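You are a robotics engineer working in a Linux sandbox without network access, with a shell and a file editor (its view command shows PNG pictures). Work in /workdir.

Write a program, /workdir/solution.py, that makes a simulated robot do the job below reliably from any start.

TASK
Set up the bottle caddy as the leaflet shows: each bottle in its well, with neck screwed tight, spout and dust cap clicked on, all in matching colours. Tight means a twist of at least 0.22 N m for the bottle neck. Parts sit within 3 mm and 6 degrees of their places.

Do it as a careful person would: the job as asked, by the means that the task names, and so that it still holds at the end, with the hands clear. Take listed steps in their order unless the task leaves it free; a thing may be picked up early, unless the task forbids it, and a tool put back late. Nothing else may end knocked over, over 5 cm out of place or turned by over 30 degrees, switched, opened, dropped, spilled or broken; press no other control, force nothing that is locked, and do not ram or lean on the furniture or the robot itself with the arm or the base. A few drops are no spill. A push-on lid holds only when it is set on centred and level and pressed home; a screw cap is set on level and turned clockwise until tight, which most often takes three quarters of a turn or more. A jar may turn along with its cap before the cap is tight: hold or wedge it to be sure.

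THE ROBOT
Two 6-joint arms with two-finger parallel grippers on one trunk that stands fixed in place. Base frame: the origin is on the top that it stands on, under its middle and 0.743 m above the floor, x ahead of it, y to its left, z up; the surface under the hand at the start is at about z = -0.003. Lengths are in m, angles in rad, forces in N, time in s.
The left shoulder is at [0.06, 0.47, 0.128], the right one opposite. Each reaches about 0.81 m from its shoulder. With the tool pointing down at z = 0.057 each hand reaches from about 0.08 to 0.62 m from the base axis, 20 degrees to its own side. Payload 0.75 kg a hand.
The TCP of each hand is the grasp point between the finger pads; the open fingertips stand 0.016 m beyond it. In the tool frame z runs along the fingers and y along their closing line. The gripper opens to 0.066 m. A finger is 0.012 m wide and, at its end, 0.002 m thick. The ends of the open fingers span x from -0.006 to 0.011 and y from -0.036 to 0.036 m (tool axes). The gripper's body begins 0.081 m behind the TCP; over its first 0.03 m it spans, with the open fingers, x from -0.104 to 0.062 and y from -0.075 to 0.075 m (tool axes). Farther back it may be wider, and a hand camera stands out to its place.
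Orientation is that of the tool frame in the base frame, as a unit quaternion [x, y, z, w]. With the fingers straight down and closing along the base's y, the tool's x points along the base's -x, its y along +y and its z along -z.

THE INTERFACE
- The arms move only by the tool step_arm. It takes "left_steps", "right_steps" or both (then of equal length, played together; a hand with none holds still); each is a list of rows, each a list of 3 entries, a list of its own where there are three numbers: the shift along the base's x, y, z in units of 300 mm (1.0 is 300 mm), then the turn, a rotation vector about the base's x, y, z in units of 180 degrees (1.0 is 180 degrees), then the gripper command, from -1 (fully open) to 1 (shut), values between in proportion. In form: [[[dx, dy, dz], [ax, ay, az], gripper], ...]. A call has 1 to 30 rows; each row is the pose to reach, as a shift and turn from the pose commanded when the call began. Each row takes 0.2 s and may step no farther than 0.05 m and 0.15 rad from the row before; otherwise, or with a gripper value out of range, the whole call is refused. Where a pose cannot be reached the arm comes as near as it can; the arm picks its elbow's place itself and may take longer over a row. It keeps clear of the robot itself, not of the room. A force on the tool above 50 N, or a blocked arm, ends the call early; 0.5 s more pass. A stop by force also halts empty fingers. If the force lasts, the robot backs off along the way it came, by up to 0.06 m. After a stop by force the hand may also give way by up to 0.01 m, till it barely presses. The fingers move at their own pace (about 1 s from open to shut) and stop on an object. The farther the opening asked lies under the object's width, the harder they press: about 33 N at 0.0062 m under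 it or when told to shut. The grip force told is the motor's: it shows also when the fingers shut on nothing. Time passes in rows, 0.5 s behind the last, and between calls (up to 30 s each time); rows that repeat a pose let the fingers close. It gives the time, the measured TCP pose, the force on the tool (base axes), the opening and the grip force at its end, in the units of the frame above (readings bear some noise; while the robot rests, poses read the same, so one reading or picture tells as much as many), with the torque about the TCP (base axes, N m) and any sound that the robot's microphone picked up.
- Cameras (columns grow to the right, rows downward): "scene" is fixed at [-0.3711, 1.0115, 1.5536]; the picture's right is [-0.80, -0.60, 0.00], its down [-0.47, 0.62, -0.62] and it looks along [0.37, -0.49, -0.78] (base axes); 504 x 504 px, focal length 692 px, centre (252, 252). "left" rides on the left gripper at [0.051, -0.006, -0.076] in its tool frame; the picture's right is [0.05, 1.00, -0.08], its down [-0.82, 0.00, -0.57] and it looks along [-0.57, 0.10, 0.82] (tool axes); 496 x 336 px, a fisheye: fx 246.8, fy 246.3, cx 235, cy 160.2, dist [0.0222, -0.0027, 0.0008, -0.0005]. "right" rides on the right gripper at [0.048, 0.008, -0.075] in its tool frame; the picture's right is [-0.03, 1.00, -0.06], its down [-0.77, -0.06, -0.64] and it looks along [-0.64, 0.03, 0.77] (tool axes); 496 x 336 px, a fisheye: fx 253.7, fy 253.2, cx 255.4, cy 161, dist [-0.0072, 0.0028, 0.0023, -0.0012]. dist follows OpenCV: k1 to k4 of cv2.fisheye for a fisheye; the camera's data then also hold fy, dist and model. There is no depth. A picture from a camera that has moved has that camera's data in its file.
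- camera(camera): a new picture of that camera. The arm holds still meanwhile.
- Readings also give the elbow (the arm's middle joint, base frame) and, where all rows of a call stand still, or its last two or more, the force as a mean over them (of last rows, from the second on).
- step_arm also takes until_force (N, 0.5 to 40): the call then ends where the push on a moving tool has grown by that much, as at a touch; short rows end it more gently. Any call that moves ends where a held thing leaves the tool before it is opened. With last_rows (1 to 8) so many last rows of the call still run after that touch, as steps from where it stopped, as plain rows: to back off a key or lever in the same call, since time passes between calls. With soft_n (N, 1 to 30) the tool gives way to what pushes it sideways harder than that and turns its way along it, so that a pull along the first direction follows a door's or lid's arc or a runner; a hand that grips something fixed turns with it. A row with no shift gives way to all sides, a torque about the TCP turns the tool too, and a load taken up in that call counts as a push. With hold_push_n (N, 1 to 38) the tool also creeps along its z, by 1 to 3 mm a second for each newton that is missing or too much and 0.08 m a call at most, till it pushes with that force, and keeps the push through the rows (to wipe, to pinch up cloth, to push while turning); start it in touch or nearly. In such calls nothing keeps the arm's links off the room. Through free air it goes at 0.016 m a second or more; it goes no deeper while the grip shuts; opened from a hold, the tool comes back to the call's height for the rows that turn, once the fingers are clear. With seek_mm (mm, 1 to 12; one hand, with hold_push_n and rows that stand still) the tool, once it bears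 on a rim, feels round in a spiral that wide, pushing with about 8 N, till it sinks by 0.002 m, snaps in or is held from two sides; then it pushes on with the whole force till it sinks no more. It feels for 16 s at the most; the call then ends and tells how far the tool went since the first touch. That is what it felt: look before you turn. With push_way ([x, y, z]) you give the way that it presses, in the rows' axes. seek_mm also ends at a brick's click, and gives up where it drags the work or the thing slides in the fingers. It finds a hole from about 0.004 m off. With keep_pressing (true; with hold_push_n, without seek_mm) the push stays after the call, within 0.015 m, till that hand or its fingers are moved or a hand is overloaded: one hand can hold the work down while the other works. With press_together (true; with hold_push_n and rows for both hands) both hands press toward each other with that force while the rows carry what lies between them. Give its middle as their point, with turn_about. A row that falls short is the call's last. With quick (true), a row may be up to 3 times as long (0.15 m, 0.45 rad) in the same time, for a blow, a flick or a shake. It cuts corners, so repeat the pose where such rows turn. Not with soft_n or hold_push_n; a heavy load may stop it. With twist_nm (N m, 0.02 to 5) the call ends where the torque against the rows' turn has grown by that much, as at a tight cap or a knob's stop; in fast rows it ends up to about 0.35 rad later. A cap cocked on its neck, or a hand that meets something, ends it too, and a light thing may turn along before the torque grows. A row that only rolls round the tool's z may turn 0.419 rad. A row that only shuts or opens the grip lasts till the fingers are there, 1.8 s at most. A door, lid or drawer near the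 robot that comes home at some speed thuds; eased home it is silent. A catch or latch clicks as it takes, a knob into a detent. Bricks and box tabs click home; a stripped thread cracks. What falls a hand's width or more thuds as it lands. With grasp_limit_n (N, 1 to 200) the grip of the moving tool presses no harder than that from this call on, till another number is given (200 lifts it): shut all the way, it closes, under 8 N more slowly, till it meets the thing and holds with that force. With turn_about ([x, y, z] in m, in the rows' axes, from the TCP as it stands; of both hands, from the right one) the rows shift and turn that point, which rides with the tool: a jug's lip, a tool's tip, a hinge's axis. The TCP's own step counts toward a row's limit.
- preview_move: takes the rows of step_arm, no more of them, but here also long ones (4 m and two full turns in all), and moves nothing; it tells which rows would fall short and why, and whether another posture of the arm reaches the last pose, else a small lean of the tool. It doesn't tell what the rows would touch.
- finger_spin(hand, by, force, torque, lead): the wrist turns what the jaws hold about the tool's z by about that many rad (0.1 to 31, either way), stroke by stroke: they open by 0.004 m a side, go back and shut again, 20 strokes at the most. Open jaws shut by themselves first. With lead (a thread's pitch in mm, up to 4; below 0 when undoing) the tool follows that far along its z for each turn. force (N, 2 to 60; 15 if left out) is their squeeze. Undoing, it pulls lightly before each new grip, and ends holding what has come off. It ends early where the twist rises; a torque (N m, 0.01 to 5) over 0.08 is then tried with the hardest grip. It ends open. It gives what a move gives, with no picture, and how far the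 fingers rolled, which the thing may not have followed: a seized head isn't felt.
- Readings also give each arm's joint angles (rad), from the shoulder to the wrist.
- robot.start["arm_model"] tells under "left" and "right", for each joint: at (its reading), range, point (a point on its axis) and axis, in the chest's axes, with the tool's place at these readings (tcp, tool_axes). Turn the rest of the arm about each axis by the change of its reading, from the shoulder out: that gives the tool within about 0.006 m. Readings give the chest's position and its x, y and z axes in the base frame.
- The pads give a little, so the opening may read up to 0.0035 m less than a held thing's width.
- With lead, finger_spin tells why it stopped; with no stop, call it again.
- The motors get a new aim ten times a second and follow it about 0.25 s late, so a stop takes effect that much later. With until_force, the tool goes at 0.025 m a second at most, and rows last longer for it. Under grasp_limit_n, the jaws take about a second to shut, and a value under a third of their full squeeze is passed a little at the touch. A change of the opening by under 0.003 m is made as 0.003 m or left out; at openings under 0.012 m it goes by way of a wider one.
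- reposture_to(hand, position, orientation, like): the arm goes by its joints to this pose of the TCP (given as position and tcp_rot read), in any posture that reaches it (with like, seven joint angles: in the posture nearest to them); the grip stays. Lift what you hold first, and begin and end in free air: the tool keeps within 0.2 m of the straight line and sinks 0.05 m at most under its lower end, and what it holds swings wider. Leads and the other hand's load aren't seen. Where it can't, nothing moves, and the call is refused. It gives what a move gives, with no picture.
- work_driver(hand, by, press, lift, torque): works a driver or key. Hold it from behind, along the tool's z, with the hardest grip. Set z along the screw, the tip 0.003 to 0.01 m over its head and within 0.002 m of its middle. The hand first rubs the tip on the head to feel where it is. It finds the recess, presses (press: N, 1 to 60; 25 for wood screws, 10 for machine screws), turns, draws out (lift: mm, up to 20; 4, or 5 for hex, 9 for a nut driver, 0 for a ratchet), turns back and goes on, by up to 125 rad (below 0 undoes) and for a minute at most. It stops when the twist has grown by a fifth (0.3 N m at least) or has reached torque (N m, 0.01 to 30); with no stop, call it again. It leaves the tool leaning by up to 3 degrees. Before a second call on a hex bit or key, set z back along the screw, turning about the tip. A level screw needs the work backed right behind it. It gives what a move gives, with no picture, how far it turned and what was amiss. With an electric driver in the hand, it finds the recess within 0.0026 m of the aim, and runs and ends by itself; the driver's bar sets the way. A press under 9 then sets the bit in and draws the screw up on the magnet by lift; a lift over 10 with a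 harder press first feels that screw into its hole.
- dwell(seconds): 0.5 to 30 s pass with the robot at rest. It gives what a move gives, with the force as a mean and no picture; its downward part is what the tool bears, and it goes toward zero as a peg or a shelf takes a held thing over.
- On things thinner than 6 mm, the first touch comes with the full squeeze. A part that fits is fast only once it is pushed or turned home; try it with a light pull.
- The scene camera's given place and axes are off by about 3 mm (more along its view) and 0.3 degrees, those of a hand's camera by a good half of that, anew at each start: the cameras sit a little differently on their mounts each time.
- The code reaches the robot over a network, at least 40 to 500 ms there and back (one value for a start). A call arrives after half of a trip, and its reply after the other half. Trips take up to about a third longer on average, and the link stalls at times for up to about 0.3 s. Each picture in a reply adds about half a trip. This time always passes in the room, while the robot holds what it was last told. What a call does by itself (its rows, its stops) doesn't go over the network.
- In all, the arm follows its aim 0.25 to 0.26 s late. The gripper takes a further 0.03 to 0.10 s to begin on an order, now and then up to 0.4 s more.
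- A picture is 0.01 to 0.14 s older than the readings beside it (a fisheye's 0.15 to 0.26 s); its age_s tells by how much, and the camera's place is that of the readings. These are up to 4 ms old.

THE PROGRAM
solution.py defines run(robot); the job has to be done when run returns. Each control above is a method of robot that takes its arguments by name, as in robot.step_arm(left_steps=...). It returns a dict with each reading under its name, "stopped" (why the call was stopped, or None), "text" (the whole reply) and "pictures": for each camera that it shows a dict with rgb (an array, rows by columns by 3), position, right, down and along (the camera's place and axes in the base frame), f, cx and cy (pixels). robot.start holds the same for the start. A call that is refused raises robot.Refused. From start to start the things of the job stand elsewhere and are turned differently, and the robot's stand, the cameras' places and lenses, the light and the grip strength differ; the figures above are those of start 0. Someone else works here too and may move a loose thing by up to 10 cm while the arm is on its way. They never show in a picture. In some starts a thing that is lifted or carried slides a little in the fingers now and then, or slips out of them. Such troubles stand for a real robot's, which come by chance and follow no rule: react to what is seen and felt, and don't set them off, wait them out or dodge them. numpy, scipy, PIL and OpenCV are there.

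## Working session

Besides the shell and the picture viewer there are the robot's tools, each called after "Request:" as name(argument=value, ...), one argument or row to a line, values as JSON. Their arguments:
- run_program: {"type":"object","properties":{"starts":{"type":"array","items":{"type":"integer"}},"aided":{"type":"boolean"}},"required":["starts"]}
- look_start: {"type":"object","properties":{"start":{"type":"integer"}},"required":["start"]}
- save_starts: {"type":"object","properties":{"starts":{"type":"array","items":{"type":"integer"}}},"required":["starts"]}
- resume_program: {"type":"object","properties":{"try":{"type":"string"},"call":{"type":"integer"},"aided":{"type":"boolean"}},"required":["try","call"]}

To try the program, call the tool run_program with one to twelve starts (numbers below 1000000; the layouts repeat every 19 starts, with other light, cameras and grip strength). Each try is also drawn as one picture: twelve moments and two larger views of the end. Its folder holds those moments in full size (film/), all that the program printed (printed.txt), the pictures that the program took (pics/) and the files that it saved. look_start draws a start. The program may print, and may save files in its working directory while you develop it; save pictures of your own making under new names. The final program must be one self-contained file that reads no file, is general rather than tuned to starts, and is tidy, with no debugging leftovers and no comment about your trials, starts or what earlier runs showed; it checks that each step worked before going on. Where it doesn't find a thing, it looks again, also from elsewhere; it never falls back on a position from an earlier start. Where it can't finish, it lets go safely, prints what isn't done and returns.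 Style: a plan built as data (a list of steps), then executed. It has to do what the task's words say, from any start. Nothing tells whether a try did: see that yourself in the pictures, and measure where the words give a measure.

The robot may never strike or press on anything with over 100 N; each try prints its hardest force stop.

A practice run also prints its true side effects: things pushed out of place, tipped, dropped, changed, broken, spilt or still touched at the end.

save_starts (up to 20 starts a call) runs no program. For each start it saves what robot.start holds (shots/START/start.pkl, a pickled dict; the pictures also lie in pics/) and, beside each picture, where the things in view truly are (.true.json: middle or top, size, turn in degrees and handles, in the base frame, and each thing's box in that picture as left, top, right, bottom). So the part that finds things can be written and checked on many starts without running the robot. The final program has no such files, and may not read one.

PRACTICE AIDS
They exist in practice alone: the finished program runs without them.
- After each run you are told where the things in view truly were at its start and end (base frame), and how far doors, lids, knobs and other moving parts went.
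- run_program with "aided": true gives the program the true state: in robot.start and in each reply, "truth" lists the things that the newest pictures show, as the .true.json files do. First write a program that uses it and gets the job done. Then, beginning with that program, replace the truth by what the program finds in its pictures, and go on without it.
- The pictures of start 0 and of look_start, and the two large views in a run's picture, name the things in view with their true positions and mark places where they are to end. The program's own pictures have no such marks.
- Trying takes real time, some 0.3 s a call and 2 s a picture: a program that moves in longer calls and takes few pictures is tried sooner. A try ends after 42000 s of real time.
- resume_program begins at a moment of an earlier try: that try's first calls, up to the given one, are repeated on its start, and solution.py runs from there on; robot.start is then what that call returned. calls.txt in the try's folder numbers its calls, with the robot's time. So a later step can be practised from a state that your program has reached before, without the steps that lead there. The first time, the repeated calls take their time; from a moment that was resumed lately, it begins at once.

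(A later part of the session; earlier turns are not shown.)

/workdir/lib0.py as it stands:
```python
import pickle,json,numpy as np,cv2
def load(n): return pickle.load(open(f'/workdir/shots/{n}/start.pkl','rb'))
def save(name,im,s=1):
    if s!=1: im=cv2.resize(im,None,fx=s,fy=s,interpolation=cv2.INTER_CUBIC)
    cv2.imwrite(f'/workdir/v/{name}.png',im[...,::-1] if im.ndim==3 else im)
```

View /workdir/v/m0.png

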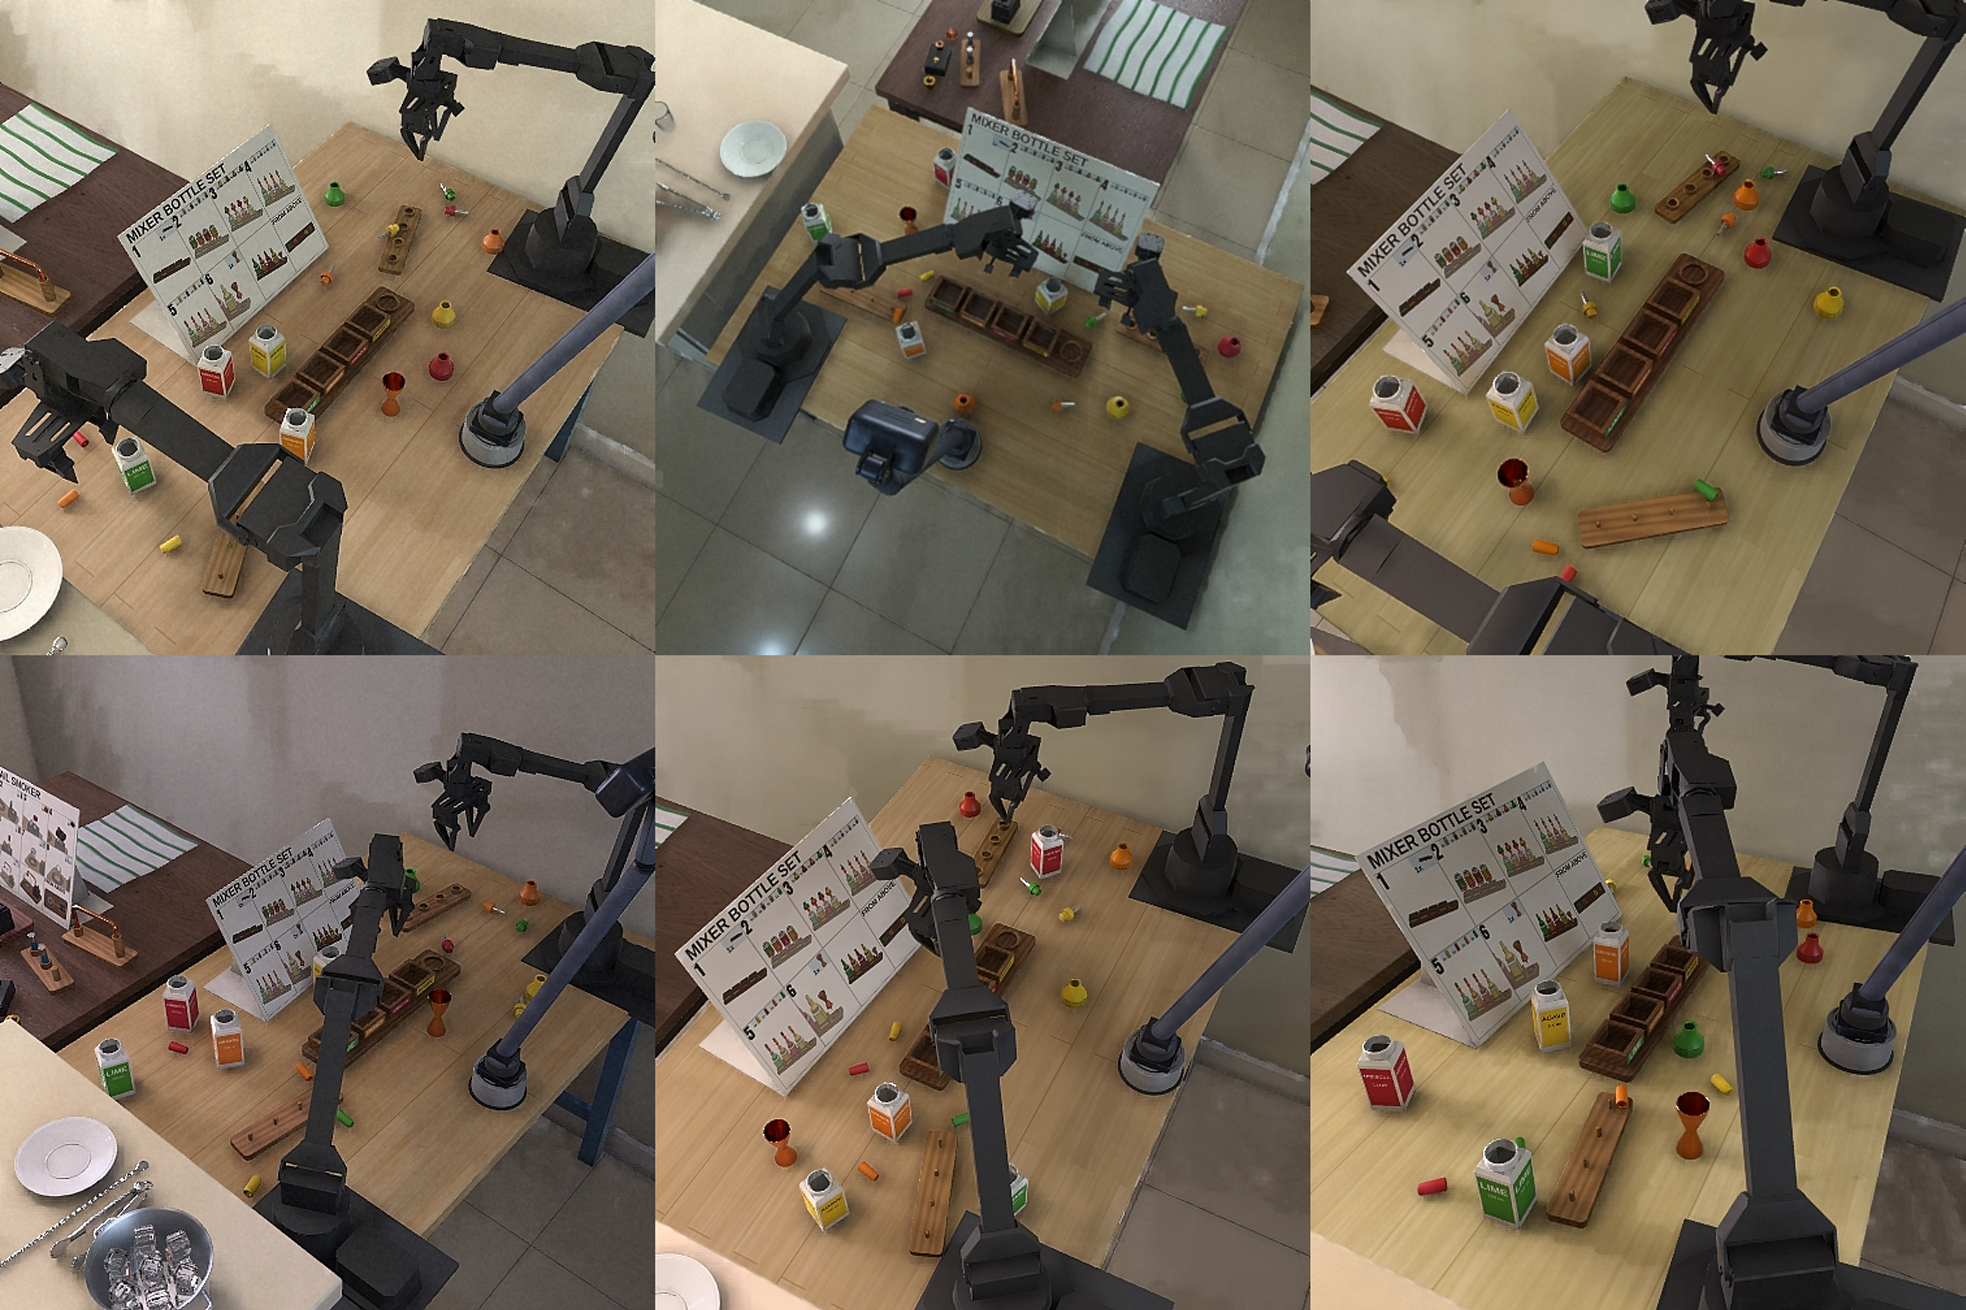

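View /workdir/v/m1.png

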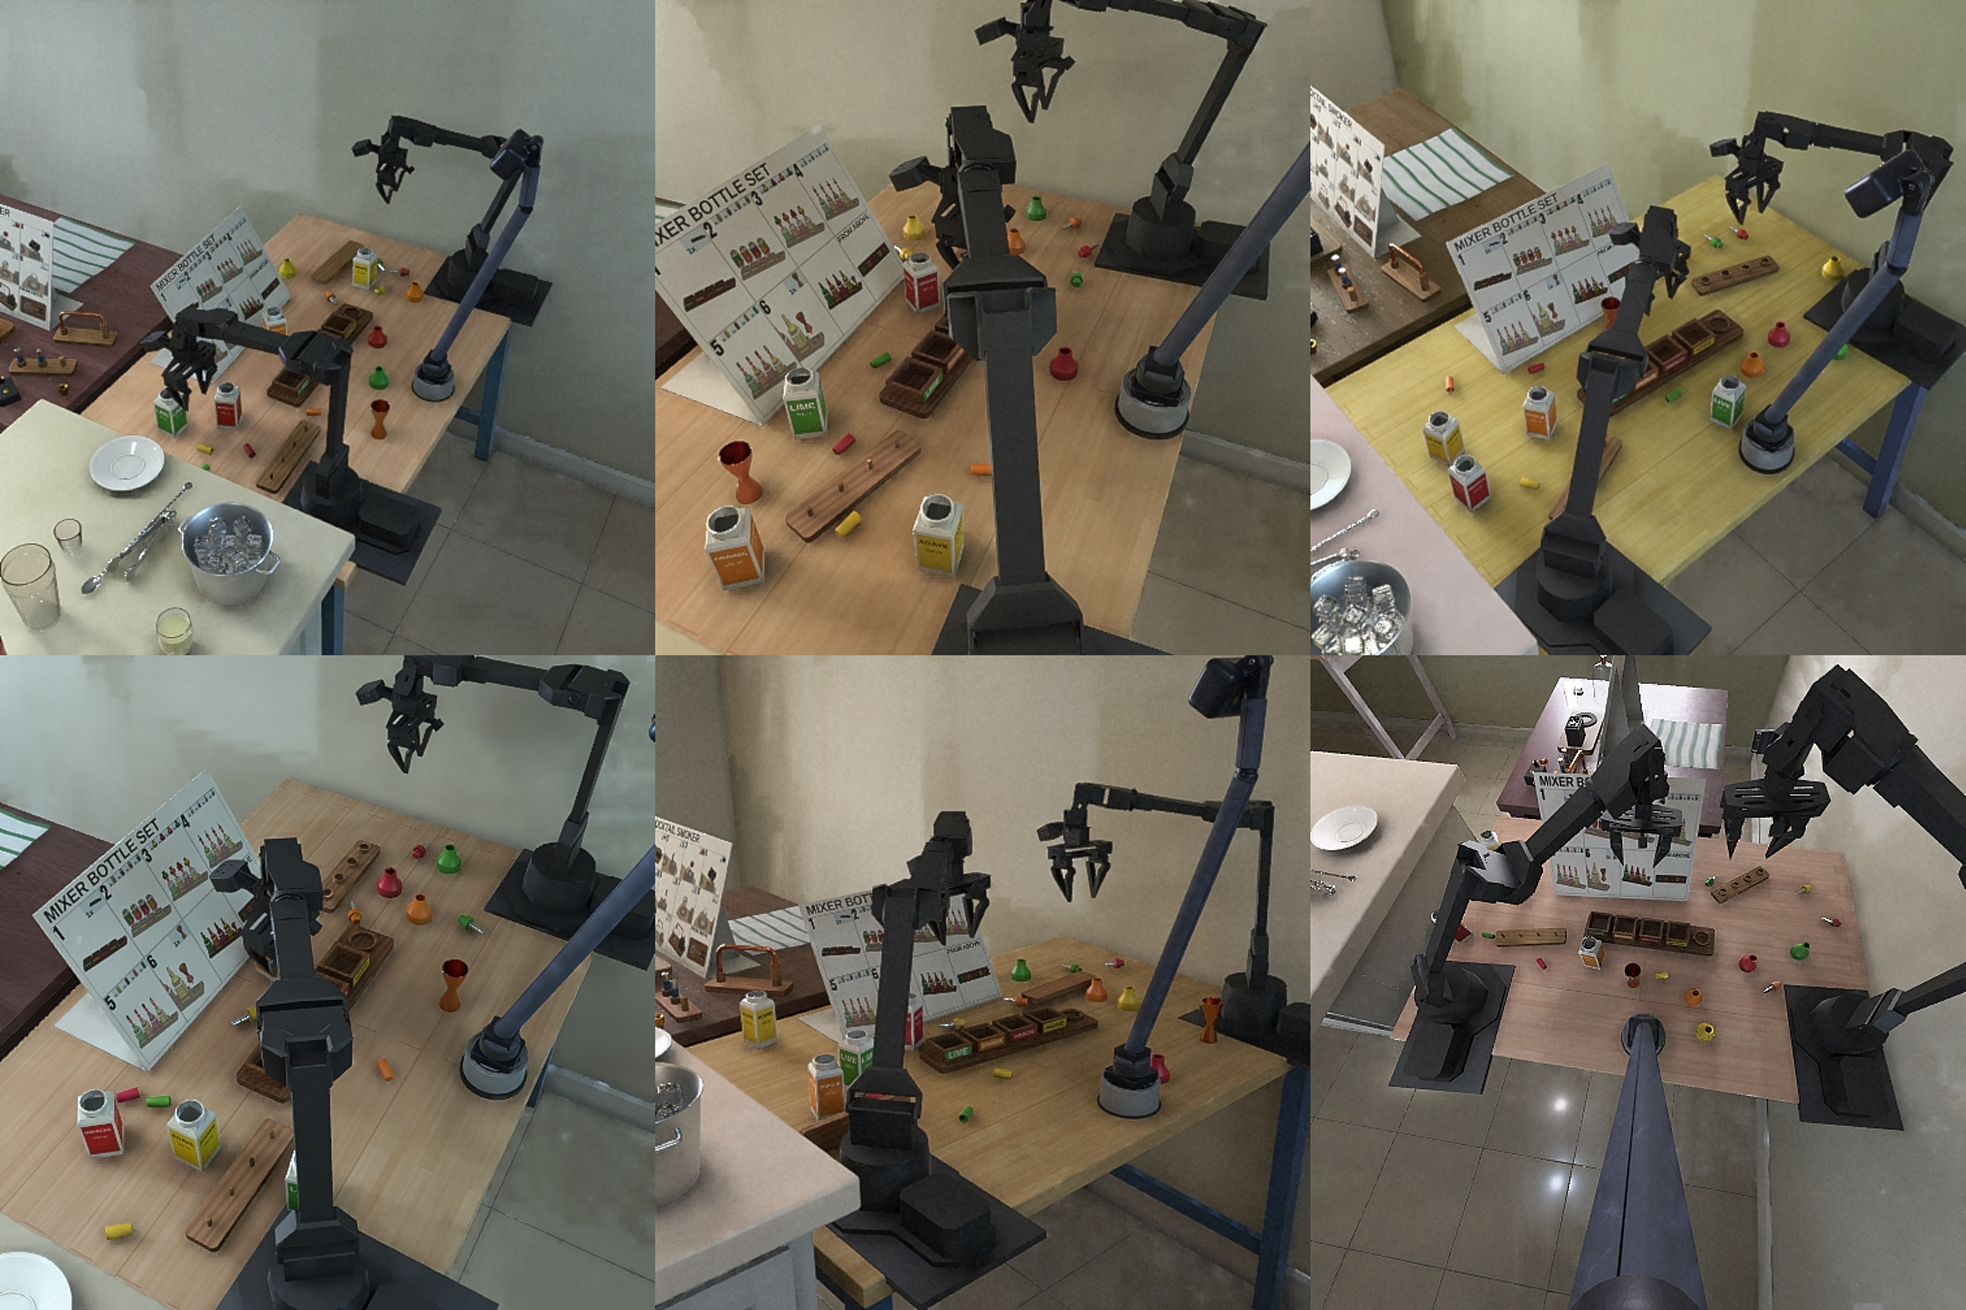

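View /workdir/v/m2.png

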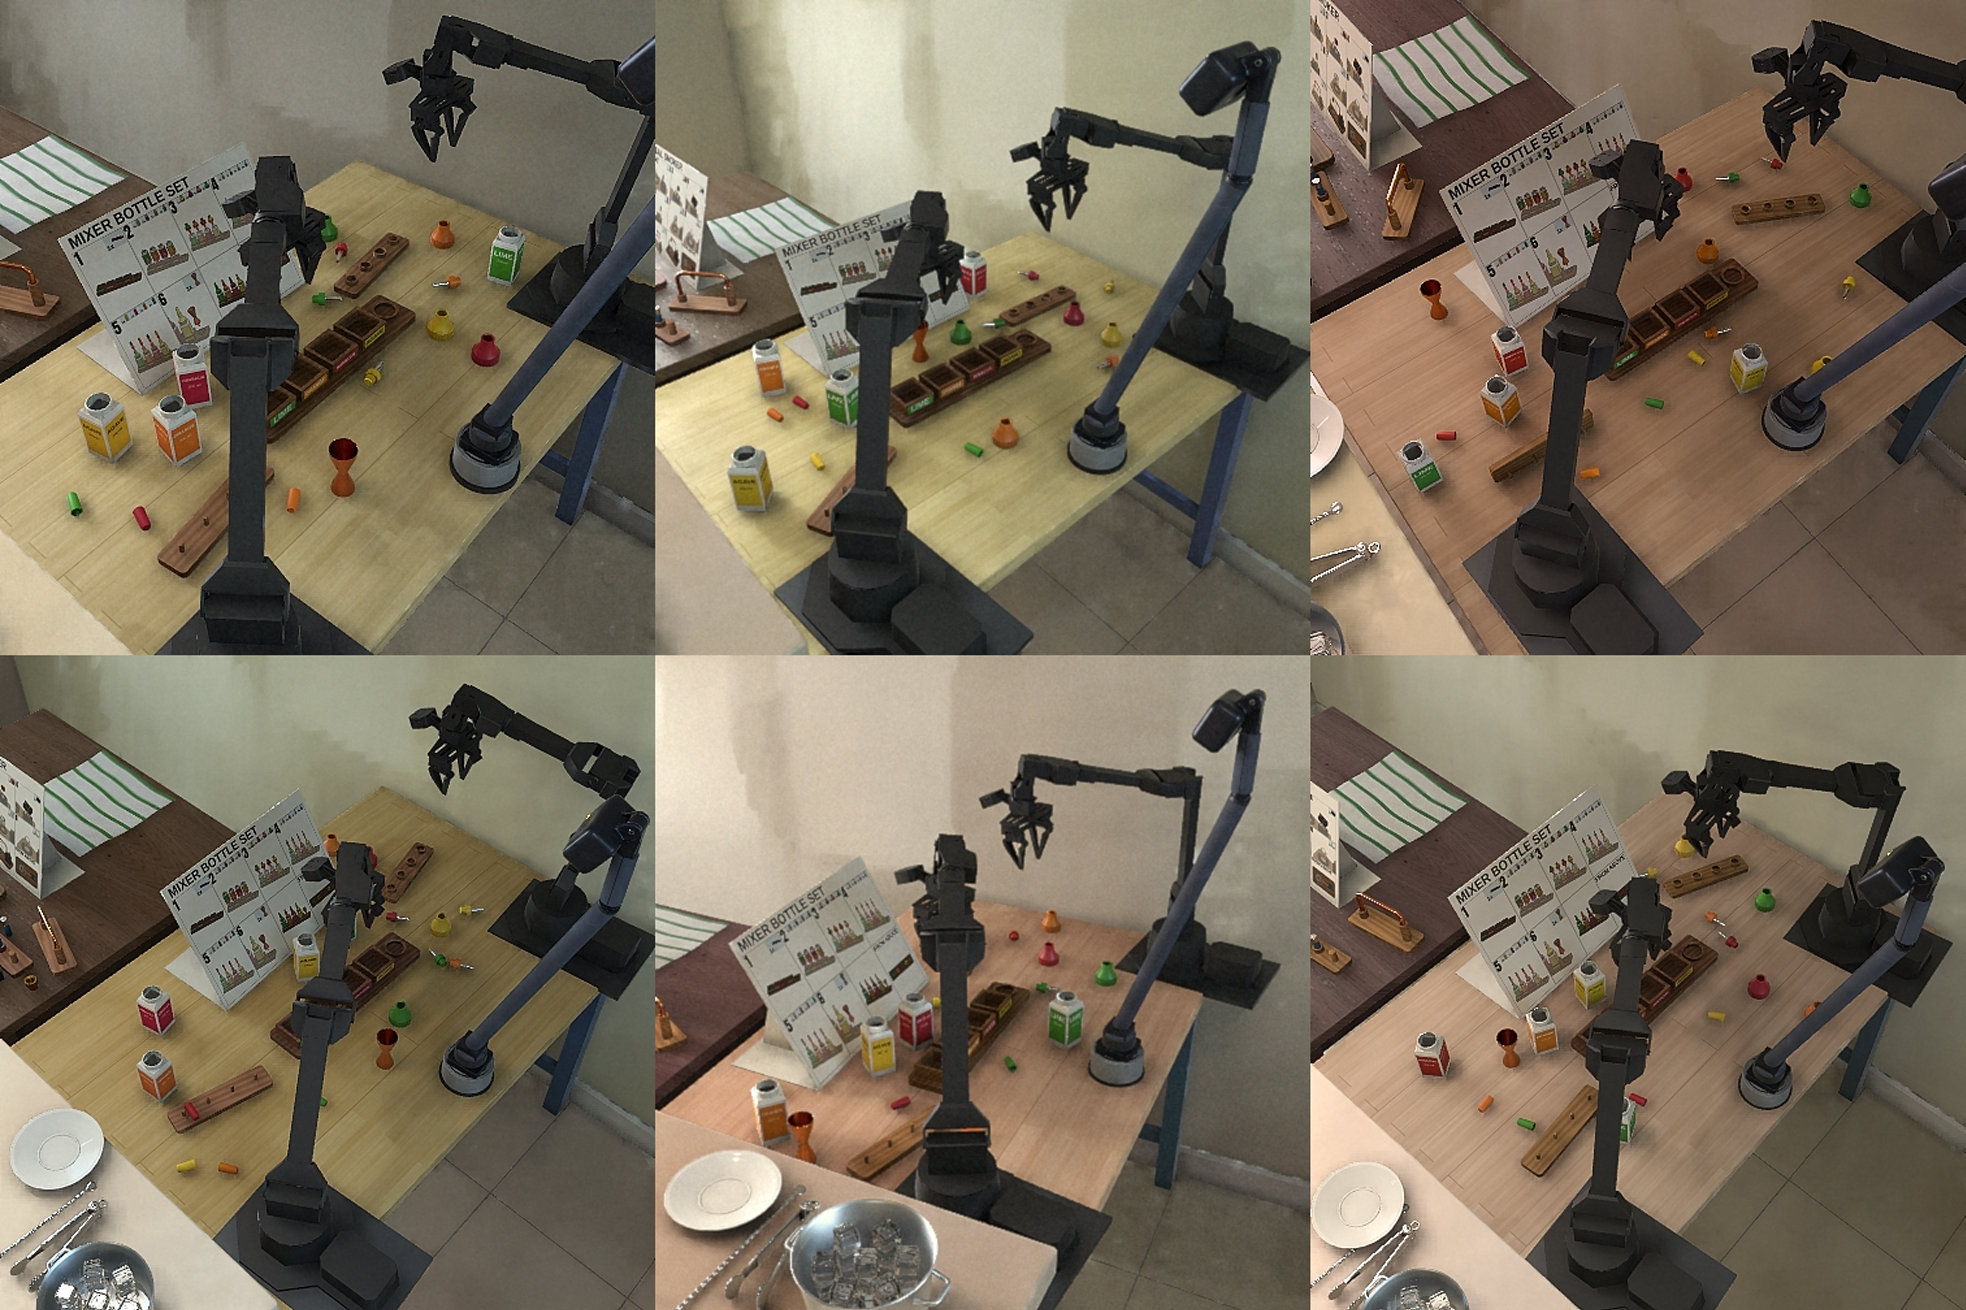

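```bash
cd /workdir; cat >> lib0.py <<'E'
def truth0(n):
    out=[]
    for c in ('scene','left','right'):
        for t in json.load(open(f'/workdir/shots/{n}/pics/000_{c}.true.json'))['things']:
            if not any(o['name']==t['name'] and o.get('centre')==t.get('centre') for o in out): out.append(t)
    return out
E
python3 -c "
from lib0 import *
import collections
D=collections.defaultdict(list)
for i in range(19):
    for t in truth0(i): D[t['name'] if 'bottle' not in t['name'] or 'neck' in t['name'] else 'bottle'].append((i,t))
for k,v in D.items():
    c=np.array([t['centre'] for i,t in v]);s=np.array([t['size'] for i,t in v])
    print(k,len(v),c.min(0),c.max(0),s.min(0),s.max(0),sorted(set(t['tilt'] for i,t in v)),set(a for i,t in v for a in t))
for k in ('pour spout','dust cap'):
    for i,t in D[k]:
        z0=[b['foot_top_z'][0] for j,b in D['bottle'] if j==i][0]
        if t['centre'][2]-z0>0.013 or abs(t['tilt']-90)>3: print(k,i,z0,t)
for i in range(19): print(i,[(b['size'],b['foot_top_z']) for j,b in D['bottle'] if j==i][0], len(truth0(i)))
im=np.full((800,1400,3),255,np.uint8)
col={'bottle':(0,0,255),'bottle neck':(255,0,0),'pour spout':(0,160,0),'dust cap':(200,0,200),'copper jigger':(255,128,0)}
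P=lambda x,y:(int(700-y*1000),int(700-x*1000))
for g in np.arange(-.7,.71,.1): cv2.line(im,P(-.1,g),P(.7,g),(220,220,220));cv2.line(im,P(g,-.7),P(g,.7),(220,220,220))
for k,v in D.items():
    for i,t in v: cv2.circle(im,P(*t['centre'][:2]),5,col.get(k,(0,0,0)),-1);cv2.putText(im,str(i),P(*t['centre'][:2]),0,.35,(0,0,0))
for p in ((0,0),(.06,.47),(.06,-.47)): cv2.circle(im,P(*p),50,(0,0,0))
save('a',im)
"
```

```text
bottle 76 [ 0.112 -0.441  0.043] [0.635 0.542 0.055] [0.044 0.044 0.099] [0.052 0.052 0.115] [0] {'foot_top_z', 'centre', 'box', 'name', 'yaw', 'size', 'tilt'}
copper jigger 19 [ 0.059 -0.32   0.033] [0.607 0.507 0.044] [0.039 0.039 0.08 ] [0.046 0.046 0.093] [0] {'foot_top_z', 'centre', 'box', 'name', 'yaw', 'size', 'tilt'}
bottle neck 75 [-0.001 -0.58   0.014] [0.614 0.09  0.023] [0.044 0.044 0.043] [0.052 0.052 0.05 ] [0] {'foot_top_z', 'centre', 'box', 'name', 'yaw', 'size', 'tilt'}
pour spout 75 [ 0.082 -0.531  0.003] [0.555 0.108 0.022] [0.022 0.022 0.05 ] [0.026 0.026 0.058] [90] {'foot_top_z', 'centre', 'box', 'name', 'yaw', 'size', 'tilt'}
dust cap 59 [ 0.084 -0.037 -0.002] [0.596 0.532 0.019] [0.016 0.016 0.031] [0.018 0.018 0.037] [91, 92] {'foot_top_z', 'centre', 'box', 'name', 'yaw', 'size', 'tilt'}
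pour spout 1 -0.003 {'name': 'pour spout', 'centre': [0.379, -0.338, 0.021], 'size': [0.022, 0.022, 0.05], 'yaw': 162.0, 'tilt': 90, 'foot_top_z': [0.008, 0.034], 'box': [291, 173, 307, 184]}
pour spout 3 -0.009 {'name': 'pour spout', 'centre': [0.334, -0.474, 0.018], 'size': [0.025, 0.025, 0.056], 'yaw': 148.0, 'tilt': 90, 'foot_top_z': [0.006, 0.031], 'box': [304, 119, 320, 135]}
pour spout 4 -0.003 {'name': 'pour spout', 'centre': [0.31, -0.477, 0.01], 'size': [0.026, 0.026, 0.058], 'yaw': -15.0, 'tilt': 90, 'foot_top_z': [-0.003, 0.023], 'box': [371, 190, 389, 200]}
pour spout 4 -0.003 {'name': 'pour spout', 'centre': [0.323, -0.296, 0.01], 'size': [0.026, 0.026, 0.058], 'yaw': 157.0, 'tilt': 90, 'foot_top_z': [-0.003, 0.023], 'box': [340, 214, 349, 229]}
pour spout 4 -0.003 {'name': 'pour spout', 'centre': [0.082, -0.218, 0.01], 'size': [0.026, 0.026, 0.058], 'yaw': 177.0, 'tilt': 90, 'foot_top_z': [-0.003, 0.023], 'box': [395, 262, 405, 279]}
pour spout 13 -0.01 {'name': 'pour spout', 'centre': [0.444, -0.156, 0.003], 'size': [0.025, 0.025, 0.056], 'yaw': -13.0, 'tilt': 90, 'foot_top_z': [-0.01, 0.015], 'box': [240, 225, 263, 235]}
pour spout 13 -0.01 {'name': 'pour spout', 'centre': [0.291, -0.341, 0.003], 'size': [0.025, 0.025, 0.056], 'yaw': -107.0, 'tilt': 90, 'foot_top_z': [-0.01, 0.015], 'box': [333, 212, 355, 222]}
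pour spout 13 -0.01 {'name': 'pour spout', 'centre': [0.515, -0.289, 0.003], 'size': [0.025, 0.025, 0.056], 'yaw': -17.0, 'tilt': 90, 'foot_top_z': [-0.01, 0.015], 'box': [258, 187, 268, 202]}
pour spout 13 -0.01 {'name': 'pour spout', 'centre': [0.251, -0.052, 0.003], 'size': [0.025, 0.025, 0.056], 'yaw': 100.0, 'tilt': 90, 'foot_top_z': [-0.01, 0.015], 'box': [280, 278, 296, 297]}
pour spout 14 -0.008 {'name': 'pour spout', 'centre': [0.423, -0.171, 0.005], 'size': [0.025, 0.025, 0.055], 'yaw': -35.0, 'tilt': 90, 'foot_top_z': [-0.01, 0.019], 'box': [250, 245, 269, 253]}
pour spout 14 -0.008 {'name': 'pour spout', 'centre': [0.142, -0.229, 0.005], 'size': [0.025, 0.025, 0.055], 'yaw': -158.0, 'tilt': 90, 'foot_top_z': [-0.008, 0.017], 'box': [340, 273, 357, 284]}
pour spout 14 -0.008 {'name': 'pour spout', 'centre': [0.514, -0.404, 0.005], 'size': [0.025, 0.025, 0.055], 'yaw': -105.0, 'tilt': 90, 'foot_top_z': [-0.008, 0.017], 'box': [279, 208, 296, 216]}
pour spout 14 -0.008 {'name': 'pour spout', 'centre': [0.328, -0.501, 0.005], 'size': [0.025, 0.025, 0.055], 'yaw': 25.0, 'tilt': 90, 'foot_top_z': [-0.012, 0.021], 'box': [345, 215, 354, 226]}
pour spout 17 -0.004 {'name': 'pour spout', 'centre': [0.496, -0.292, 0.022], 'size': [0.024, 0.024, 0.055], 'yaw': -63.0, 'tilt': 90, 'foot_top_z': [0.01, 0.034]}
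dust cap 2 -0.007 {'name': 'dust cap', 'centre': [0.215, 0.251, 0.015], 'size': [0.017, 0.017, 0.035], 'yaw': -173.0, 'tilt': 92, 'foot_top_z': [0.006, 0.024], 'box': [183, 237, 191, 249]}
dust cap 3 -0.009 {'name': 'dust cap', 'centre': [0.084, 0.153, 0.013], 'size': [0.018, 0.018, 0.035], 'yaw': 72.0, 'tilt': 92, 'foot_top_z': [0.001, 0.025], 'box': [295, 368, 314, 386]}
dust cap 6 -0.003 {'name': 'dust cap', 'centre': [0.293, 0.218, 0.018], 'size': [0.016, 0.016, 0.033], 'yaw': -155.0, 'tilt': 92, 'foot_top_z': [0.007, 0.029], 'box': [235, 330, 245, 349]}
dust cap 16 -0.003 {'name': 'dust cap', 'centre': [0.363, 0.406, 0.019], 'size': [0.017, 0.017, 0.034], 'yaw': 162.0, 'tilt': 92, 'foot_top_z': [0.009, 0.028], 'box': [142, 344, 154, 358]}
0 ([0.049, 0.049, 0.108], [-0.003, 0.105]) 16
1 ([0.045, 0.045, 0.099], [-0.003, 0.096]) 16
2 ([0.049, 0.049, 0.109], [-0.007, 0.102]) 16
3 ([0.05, 0.05, 0.11], [-0.009, 0.102]) 16
4 ([0.052, 0.052, 0.115], [-0.003, 0.112]) 16
5 ([0.046, 0.046, 0.101], [-0.002, 0.1]) 16
6 ([0.046, 0.046, 0.102], [-0.003, 0.099]) 16
7 ([0.052, 0.052, 0.115], [-0.002, 0.113]) 16
8 ([0.046, 0.046, 0.103], [-0.009, 0.094]) 16
9 ([0.049, 0.049, 0.11], [-0.009, 0.101]) 16
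10 ([0.051, 0.051, 0.114], [-0.009, 0.104]) 16
11 ([0.047, 0.047, 0.104], [-0.002, 0.102]) 16
12 ([0.045, 0.045, 0.1], [-0.004, 0.096]) 16
13 ([0.05, 0.05, 0.111], [-0.01, 0.101]) 16
14 ([0.049, 0.049, 0.109], [-0.008, 0.102]) 16
15 ([0.044, 0.044, 0.099], [-0.005, 0.094]) 16
16 ([0.048, 0.048, 0.107], [-0.003, 0.103]) 16
17 ([0.049, 0.049, 0.109], [-0.004, 0.104]) 16
18 ([0.049, 0.049, 0.108], [0.0, 0.108]) 16
```

View /workdir/v/a.png

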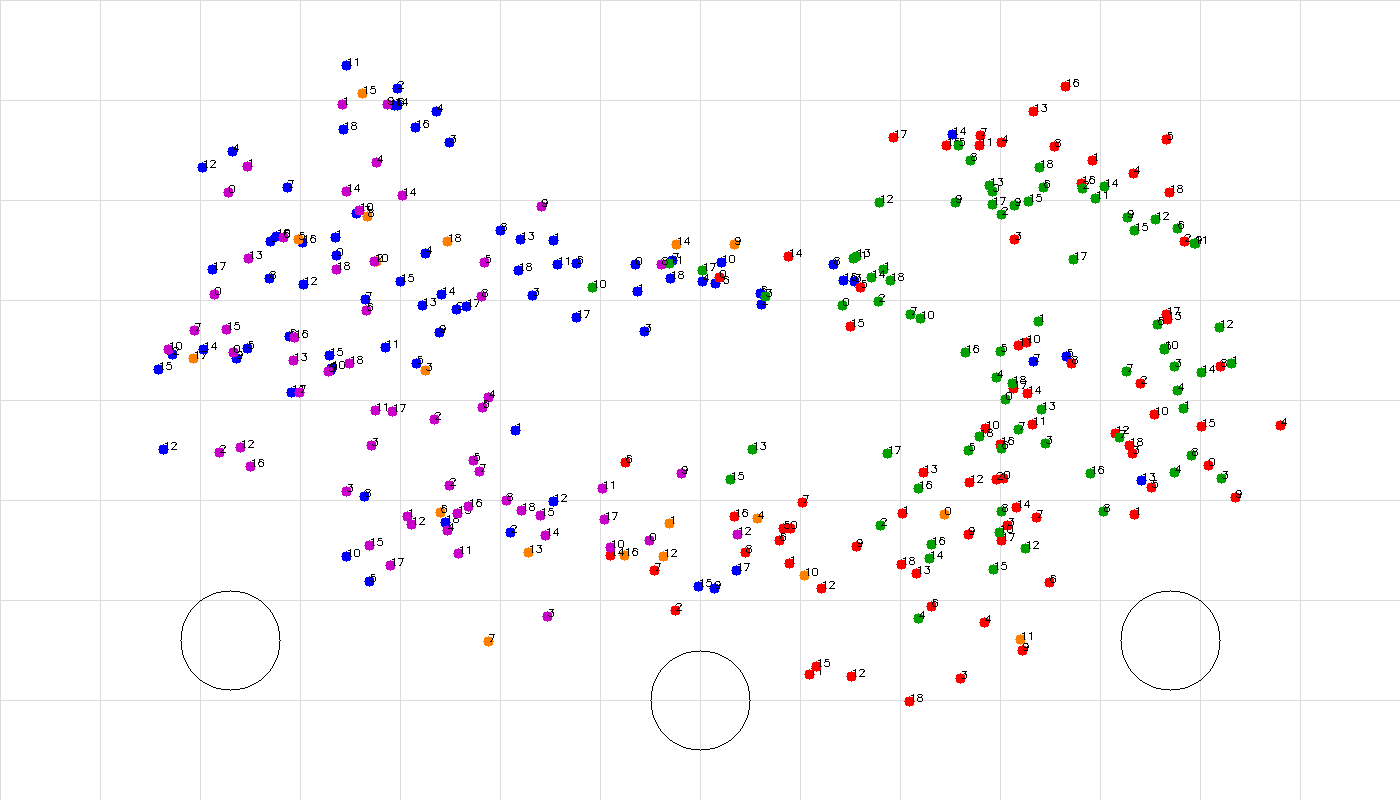

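Request:
look_start(
  start=3,
)

```text
clock: 0.0
left_position: [0.3949, 0.4694, 0.2029]
left_tcp_rot: [0.0, 1.0, 0.001, -0.007]
left_force: [-0.2, 1.3, -0.2]
left_moment: [-0.03, -0.02, -0.02]
left_gripper_width: 0.0661
left_grasp_force: 0.0
left_joint angles: [0.003, -0.068, 0.0, 1.735, -0.002, 1.491, 0.003]
left_elbow: [0.0989, 0.47, 0.4311]
right_position: [0.2872, -0.3044, 0.3258]
right_tcp_rot: [0.0, 1.0, -0.005, -0.005]
right_force: [0.1, 0.7, -0.8]
right_moment: [0.02, -0.02, -0.01]
right_gripper_width: 0.0661
right_grasp_force: 0.0
right_joint angles: [0.63, -0.199, 0.0, 1.459, 0.0, 1.897, 0.628]
right_elbow: [0.059, -0.4711, 0.4339]
chest position: [-0.0001, -0.0001, 0.128]
chest axes: [[1.0, -0.0005, 0.0], [0.0005, 1.0, 0.0], [0.0, 0.0, 1.0]]
pictures: runs/002_start3/pics/000_scene.png, runs/002_start3/pics/000_right.png, runs/002_start3/pics/000_left.png
```

View /workdir/runs/002_start3/pics/000_scene.png

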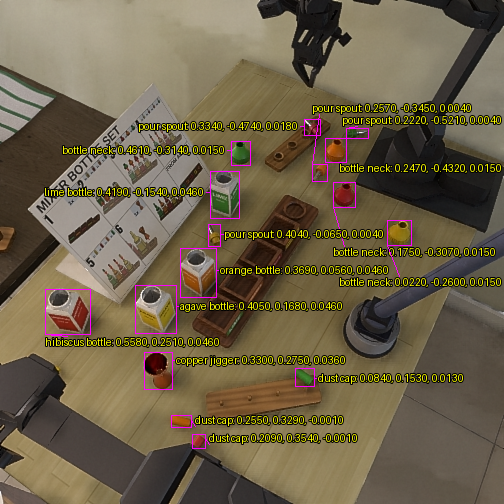

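```bash
cd /workdir; mkdir -p exp; cat > exp/base.py <<'E'
import numpy as np, pickle, time
from scipy.spatial.transform import Rotation as Rot
LOG=[]
def unit(v): v=np.asarray(v,float); return v/np.linalg.norm(v)
def frame(z,x):
    z=unit(z); x=np.asarray(x,float); x=unit(x-z*(x@z)); return np.column_stack([x,np.cross(z,x),z])
DOWN=frame([0,0,-1],[-1,0,0])
def rv(v): return Rot.from_rotvec(v).as_matrix()
class B:
    def __init__(s,robot):
        s.r=robot; s.last=robot.start; s.rec('start',{},robot.start)
        s.cmd={h:s.pose(h) for h in ('left','right')}; s.g={'left':-1,'right':-1}
    def pose(s,h): return np.array(s.last[h+'_position']),Rot.from_quat(s.last[h+'_tcp_rot']).as_matrix()
    def rec(s,name,kw,o):
        LOG.append((name,kw,dict(o),{h:(v[0].copy(),v[1].copy()) for h,v in getattr(s,'cmd',{}).items()},time.time()))
    def call(s,name,**kw):
        o=getattr(s.r,name)(**kw)
        if 'left_position' in o: s.last=o
        s.rec(name,kw,o); return o
    def move(s,h,p,R=None,g=None,step=.04,astep=.13,hold=0,**kw):
        if g is not None: s.g[h]=g
        p=np.asarray(p,float)
        while True:
            p0,R0=s.cmd[h]
            if R is None: R=R0
            d=p-p0; w=Rot.from_matrix(R@R0.T).as_rotvec()
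            n=max(1,int(np.ceil(max(np.linalg.norm(d)/step,np.linalg.norm(w)/astep))))
            m=min(n,30-hold)
            rows=[[list(d*k/n/.3),list(w*k/n/np.pi),s.g[h]] for k in list(range(1,m+1))+[m]*hold]
            s.cmd[h]=(p0+d*m/n,rv(w*m/n)@R0)
            o=s.call('step_arm',**{h+'_steps':rows},**kw)
            if o['stopped']: print('STOP',o['text']); return o
            if m==n: return o
    def look(s,h,eye,target,down=(0,0,-1)):
        pc=s.r.start['pictures'][h]; p0=np.array(s.r.start[h+'_position']); R0=Rot.from_quat(s.r.start[h+'_tcp_rot']).as_matrix()
        C=R0.T@np.column_stack([pc['right'],pc['down'],pc['along']]); c=R0.T@(pc['position']-p0)
        z=unit(np.array(target)-eye); y=np.array(down,float); y=unit(y-z*(y@z))
        R=Rot.from_matrix(np.column_stack([np.cross(y,z),y,z])@C.T).as_matrix()
        return s.move(h,np.array(eye)-R@c,R)
def run(robot):
    b=B(robot)
    try: main(b)
    finally: pickle.dump(LOG,open('log.pkl','wb'))
E
cat > exp/e1.py <<'E'
def main(b):
    print([a for a in dir(b.r) if not a.startswith('_')])
    o=b.move('left',[.33,.3,.28]); print(o['text'],list(o),list(o['pictures']))
    o=b.call('camera',camera='left'); print(o['text'],list(o),list(o['pictures']))
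    o=b.call('preview_move',left_steps=[[[0,0,.1],[0,0,0],-1],[[2,0,.1],[0,0,0],-1]]); print(o)
    for y in (.13,0.0):
        b.look('left',[.30,y,.28],[.55,y,.18],down=(0,0,1)); b.call('camera',camera='left')
        b.look('left',[.30,y,.26],[.5,y,.10],down=(0,0,1)); b.call('camera',camera='left')
    b.call('camera',camera='scene')
    b.move('left',[.255,.329,.25],DOWN)
    for z in (.12,.05):
        b.move('left',[.265,.329,z],DOWN); b.call('camera',camera='left')
    for z in (.2,.1,.06):
        b.move('right',[.27,-.345,z],DOWN); b.call('camera',camera='right')
    b.call('camera',camera='scene')
    o=b.call('dwell',seconds=1);print(o['text'],list(o),list(o['pictures']))
E
cat exp/base.py exp/e1.py > solution.py
```

```text
(no output)
```

Request:
run_program(
  starts=[3],
  aided=true,
)

```text
start 3: the program ran to its end; ended at 21 s after 25 calls; force stops 0; side effects: none; picture: runs/003_start3/film.png
truly, at the start (base frame, m): lime bottle middle [0.419, -0.154, 0.046], turned -87.0 degrees; orange bottle middle [0.369, 0.056, 0.046], turned 171.0 degrees; hibiscus bottle middle [0.558, 0.251, 0.046], turned 107.0 degrees; agave bottle middle [0.405, 0.168, 0.046], turned 0.0 degrees; copper jigger middle [0.33, 0.275, 0.036], turned -166.0 degrees; bottle neck middle [0.461, -0.314, 0.015], turned 109.0 degrees; pour spout middle [0.222, -0.521, 0.004], turned -54.0 degrees; dust cap middle [0.084, 0.153, 0.013], turned 72.0 degrees; bottle neck middle [0.247, -0.432, 0.015], turned -91.0 degrees; pour spout middle [0.257, -0.345, 0.004], turned -69.0 degrees; dust cap middle [0.255, 0.329, -0.001], turned 107.0 degrees; bottle neck middle [0.175, -0.307, 0.015], turned 60.0 degrees; pour spout middle [0.334, -0.474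, 0.018], turned 148.0 degrees; dust cap middle [0.209, 0.354, -0.001], turned 170.0 degrees; bottle neck middle [0.022, -0.26, 0.015], turned 126.0 degrees; pour spout middle [0.404, -0.065, 0.004], turned -131.0 degrees
truly, at the end (base frame, m): lime bottle middle [0.419, -0.154, 0.046], turned -87.0 degrees; orange bottle middle [0.369, 0.056, 0.046], turned 171.0 degrees; hibiscus bottle middle [0.558, 0.251, 0.046], turned 107.0 degrees; agave bottle middle [0.405, 0.168, 0.046], turned 0.0 degrees; copper jigger middle [0.33, 0.275, 0.036], turned -166.0 degrees; bottle neck middle [0.461, -0.314, 0.015], turned 109.0 degrees; pour spout middle [0.222, -0.521, 0.004], turned -54.0 degrees; dust cap middle [0.084, 0.153, 0.013], turned 72.0 degrees; bottle neck middle [0.247, -0.432, 0.015], turned -91.0 degrees; pour spout middle [0.257, -0.345, 0.004], turned -69.0 degrees; dust cap middle [0.255, 0.329, -0.001], turned 107.0 degrees; bottle neck middle [0.175, -0.307, 0.015], turned 60.0 degrees; dust cap middle [0.209, 0.354, -0.001], turned 170.0 degrees; bottle neck middle [0.022, -0.26, 0.015], turned 126.0 degrees; pour spout middle [0.404, -0.065, 0.004], turned -131.0 degrees; dust cap middle [0.536, 0.356, -0.001], turned 92.0 degrees
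'dust cap', 'centre': [0.084, 0.153, 0.013], 'size': [0.018, 0.018, 0.035], 'yaw': 72.0, 'tilt': 92, 'foot_top_z': [0.001, 0.025]}, {'name': 'bottle neck', 'centre': [0.247, -0.432, 0.015], 'size': [0.05, 0.05, 0.048], 'yaw': -91.0, 'tilt': 0, 'foot_top_z': [-0.009, 0.039]}, {'name': 'pour spout', 'centre': [0.257, -0.345, 0.004], 'size': [0.025, 0.025, 0.056], 'yaw': -69.0, 'tilt': 90, 'foot_top_z': [-0.009, 0.016]}, {'name': 'dust cap', 'centre': [0.255, 0.329, -0.001], 'size': [0.018, 0.018, 0.035], 'yaw': 107.0, 'tilt': 91, 'foot_top_z': [-0.013, 0.011]}, {'name': 'bottle neck', 'centre': [0.175, -0.307, 0.015], 'size': [0.05, 0.05, 0.048], 'yaw': 60.0, 'tilt': 0, 'foot_top_z': [-0.009, 0.039]}, {'name': 'pour spout', 'centre': [0.334, -0.474, 0.018], 'size': [0.025, 0.025, 0.056], 'yaw': 148.0, 'tilt': 90, 'foot_top_z': [0.006, 0.031]}, {'name': 'dust cap', 'centre': [0.209, 0.354, -0.001], 'size': [0.018, 0.018, 0.035], 'yaw': 170.0, 'tilt': 91, 'foot_top_z': [-0.013, 0.011]}, {'name': 'bottle neck', 'centre': [0.022, -0.26, 0.015], 'size': [0.05, 0.05, 0.048], 'yaw': 126.0, 'tilt': 0, 'foot_top_z': [-0.009, 0.039]}, {'name': 'pour spout', 'centre': [0.404, -0.065, 0.004], 'size': [0.025, 0.025, 0.056], 'yaw': -131.0, 'tilt': 90, 'foot_top_z': [-0.011, 0.018]}], 'pictures': {}}
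clock: 21.2
left_position: [0.2636, 0.3306, 0.0583]
left_tcp_rot: [0.0, 1.0, 0.002, 0.005]
left_force: [0.4, -0.9, 3.9]
left_mean force: [0.6, -0.3, 3.84]
left_moment: [0.14, 0.2, 0.02]
left_gripper_width: 0.0661
left_grasp_force: 0.1
left_joint angles: [0.607, -0.188, 0.0, 2.386, -0.01, 0.937, 0.613]
left_elbow: [0.0619, 0.469, 0.4341]
right_position: [0.2698, -0.346, 0.0608]
right_tcp_rot: [-0.003, 1.0, 0.002, 0.001]
right_force: [1.0, 0.5, 2.6]
right_mean force: [1.15, 0.18, 3.19]
right_moment: [-0.15, 0.12, 0.09]
right_gripper_width: 0.0661
right_grasp_force: 0.0
right_joint angles: [0.532, -0.201, 0.0, 2.388, 0.003, 0.953, 0.525]
right_elbow: [0.059, -0.471, 0.434]
chest position: [-0.0001, -0.0001, 0.128]
chest axes: [[1.0, 0.0, 0.0], [0.0, 1.0, 0.0], [0.0, 0.0, 1.0]] ['stopped', 'text', 'clock', 'left_position', 'left_tcp_rot', 'left_force', 'left_mean force', 'left_moment', 'left_gripper_width', 'left_grasp_force', 'left_joint angles', 'left_elbow', 'right_position', 'right_tcp_rot', 'right_force', 'right_mean force', 'right_moment', 'right_gripper_width', 'right_grasp_force', 'right_joint angles', 'right_elbow', 'chest position', 'chest axes', 'truth', 'pictures'] []
```

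```bash
cd /workdir; ls runs/003_start3 runs/003_start3/pics; cat runs/003_start3/calls.txt | cut -c1-150; grep -v "^right_\|^chest\|^left_" runs/003_start3/printed.txt | cut -c1-700; python3 -c "
import pickle,numpy as np
np.set_printoptions(precision=4,suppress=True)
L=pickle.load(open('runs/003_start3/log.pkl','rb'))
for n,kw,o,c,t in L:
    if 'left_position' in o and c: print(n,o['clock'],list(o['pictures']),np.array(o['left_position'])-c['left'][0],np.array(o['right_position'])-c['right'][0],o['left_force'],round(t-L[0][4],1))
    elif c: print(n,o['text'])
"
```

```text
runs/003_start3:
calls.txt
film
film.png
log.pkl
pics
printed.txt
solution.py

runs/003_start3/pics:
000_left.json
000_left.png
000_right.json
000_right.png
000_scene.json
000_scene.png
002_left.json
002_left.png
005_left.json
005_left.png
008_left.json
008_left.png
010_left.json
010_left.png
012_left.json
012_left.png
013_scene.json
013_scene.png
016_left.json
016_left.png
019_left.json
019_left.png
021_right.json
021_right.png
023_right.json
023_right.png
025_right.json
025_right.png
026_scene.json
026_scene.png
1 1.6 s step_arm
2 1.8 s camera
3 2.0 s preview_move
4 3.8 s step_arm
5 3.9 s camera
6 5.3 s step_arm
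7 5.4 s camera
8 7.0 s step_arm
9 7.2 s camera
10 8.6 s step_arm
11 8.8 s camera
12 9.0 s camera
13 11.7 s step_arm
14 13.2 s step_arm
15 13.4 s camera
16 14.5 s step_arm
17 14.7 s camera
18 16.2 s step_arm
19 16.4 s camera
20 17.8 s step_arm
21 17.9 s camera
22 18.9 s step_arm
23 19.2 s camera
24 19.4 s camera
25 21.2 s dwell
['Refused', 'start']
clock: 1.6
left joints allow a turn about the tool's z of: [3.491, -2.443]
taken ['stopped', 'text', 'taken', 'truth', 'pictures'] ['left']
{'stopped': None, 'text': 'left hand would fall short: row 2 (row 2: joint 5 at its end (1 is at the shoulder); short by 0.438 m and 0.0 rad; no clear posture reaches the last pose from here)', 'left hand would fall short': 'row 2 (row 2: joint 5 at its end (1 is at the shoulder); short by 0.438 m and 0.0 rad; no clear posture reaches the last pose from here)', 'truth': [{'name': 'lime bottle', 'centre': [0.419, -0.154, 0.046], 'size': [0.05, 0.05, 0.11], 'yaw': -87.0, 'tilt': 0, 'foot_top_z': [-0.009, 0.102]}, {'name': 'orange bottle', 'centre': [0.369, 0.056, 0.046], 'size': [0.05, 0.05, 0.11], 'yaw': 171.0, 'tilt': 0, 'foot_top_z': [-0.009, 0.102]}, {'name': 'hibiscus bottle', 'centre': [
clock: 21.2
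step_arm 1.6 [] [0.0006 0.001  0.0011] [0.0002 0.0001 0.    ] [-5.2, 2.9, -5.4] 1.1
camera taken
preview_move left hand would fall short: row 2 (row 2: joint 5 at its end (1 is at the shoulder); short by 0.438 m and 0.0 rad; no clear posture reaches the last pose from here)
step_arm 3.8 [] [-0.002   0.004  -0.0067] [0.0002 0.0001 0.    ] [-3.7, 7.1, -2.2] 3.2
camera taken
step_arm 5.3 [] [-0.0003  0.0017 -0.0013] [0.0002 0.0001 0.    ] [-4.8, 7.0, -3.3] 4.6
camera taken
step_arm 7.0 [] [-0.0031  0.     -0.0052] [0.0002 0.0001 0.    ] [-5.2, 13.6, -5.9] 6.2
camera taken
step_arm 8.6 [] [-0.0005  0.001  -0.0033] [0.0002 0.0001 0.    ] [-6.3, 12.0, -5.1] 7.6
camera taken
camera taken
step_arm 11.7 [] [ 0.0026 -0.0037  0.0043] [0.0002 0.0001 0.    ] [4.9, -4.5, 2.8] 10.1
step_arm 13.2 [] [0.0002 0.0021 0.0078] [0.0002 0.0001 0.    ] [0.2, -1.3, 3.9] 11.0
camera taken
step_arm 14.5 [] [-0.0014  0.0018  0.0089] [0.0002 0.0001 0.    ] [1.1, -1.2, 2.7] 12.3
camera taken
step_arm 16.2 [] [-0.0014  0.0016  0.0083] [0.002  0.0014 0.0011] [0.1, -0.4, 3.8] 14.0
camera taken
step_arm 17.8 [] [-0.0014  0.0016  0.0083] [ 0.     -0.001   0.0034] [1.3, -0.7, 4.0] 15.4
camera taken
step_arm 18.9 [] [-0.0014  0.0016  0.0083] [ 0.0004 -0.0007  0.0022] [0.5, -0.3, 4.0] 16.6
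camera taken
camera taken
dwell 21.2 [] [-0.0014  0.0016  0.0083] [-0.0002 -0.001   0.0008] [0.4, -0.9, 3.9] 18.8
```

```bash
cd /workdir; cat >> lib0.py <<'E'
def rd(p): return cv2.imread(p)[...,::-1].copy()
def grid(ims,n):
    h=max(i.shape[0] for i in ims);w=max(i.shape[1] for i in ims)
    ims=[np.pad(i,((0,h-i.shape[0]),(0,w-i.shape[1]),(0,0))) for i in ims]
    while len(ims)%n: ims.append(np.zeros_like(ims[0]))
    return np.vstack([np.hstack(ims[i:i+n]) for i in range(0,len(ims),n)])
np.set_printoptions(precision=4,suppress=True,linewidth=200)
E
python3 -c "
from lib0 import *
P='runs/003_start3/pics/'
save('a',grid([rd(P+f'{i:03d}_left.png')[::-1,::-1] for i in (5,8,10,12)],2),2)
save('b',grid([rd(P+i+'.png') for i in ('016_left','019_left','023_right','025_right')],2),1.7)
"
```

```text
(no output)
```

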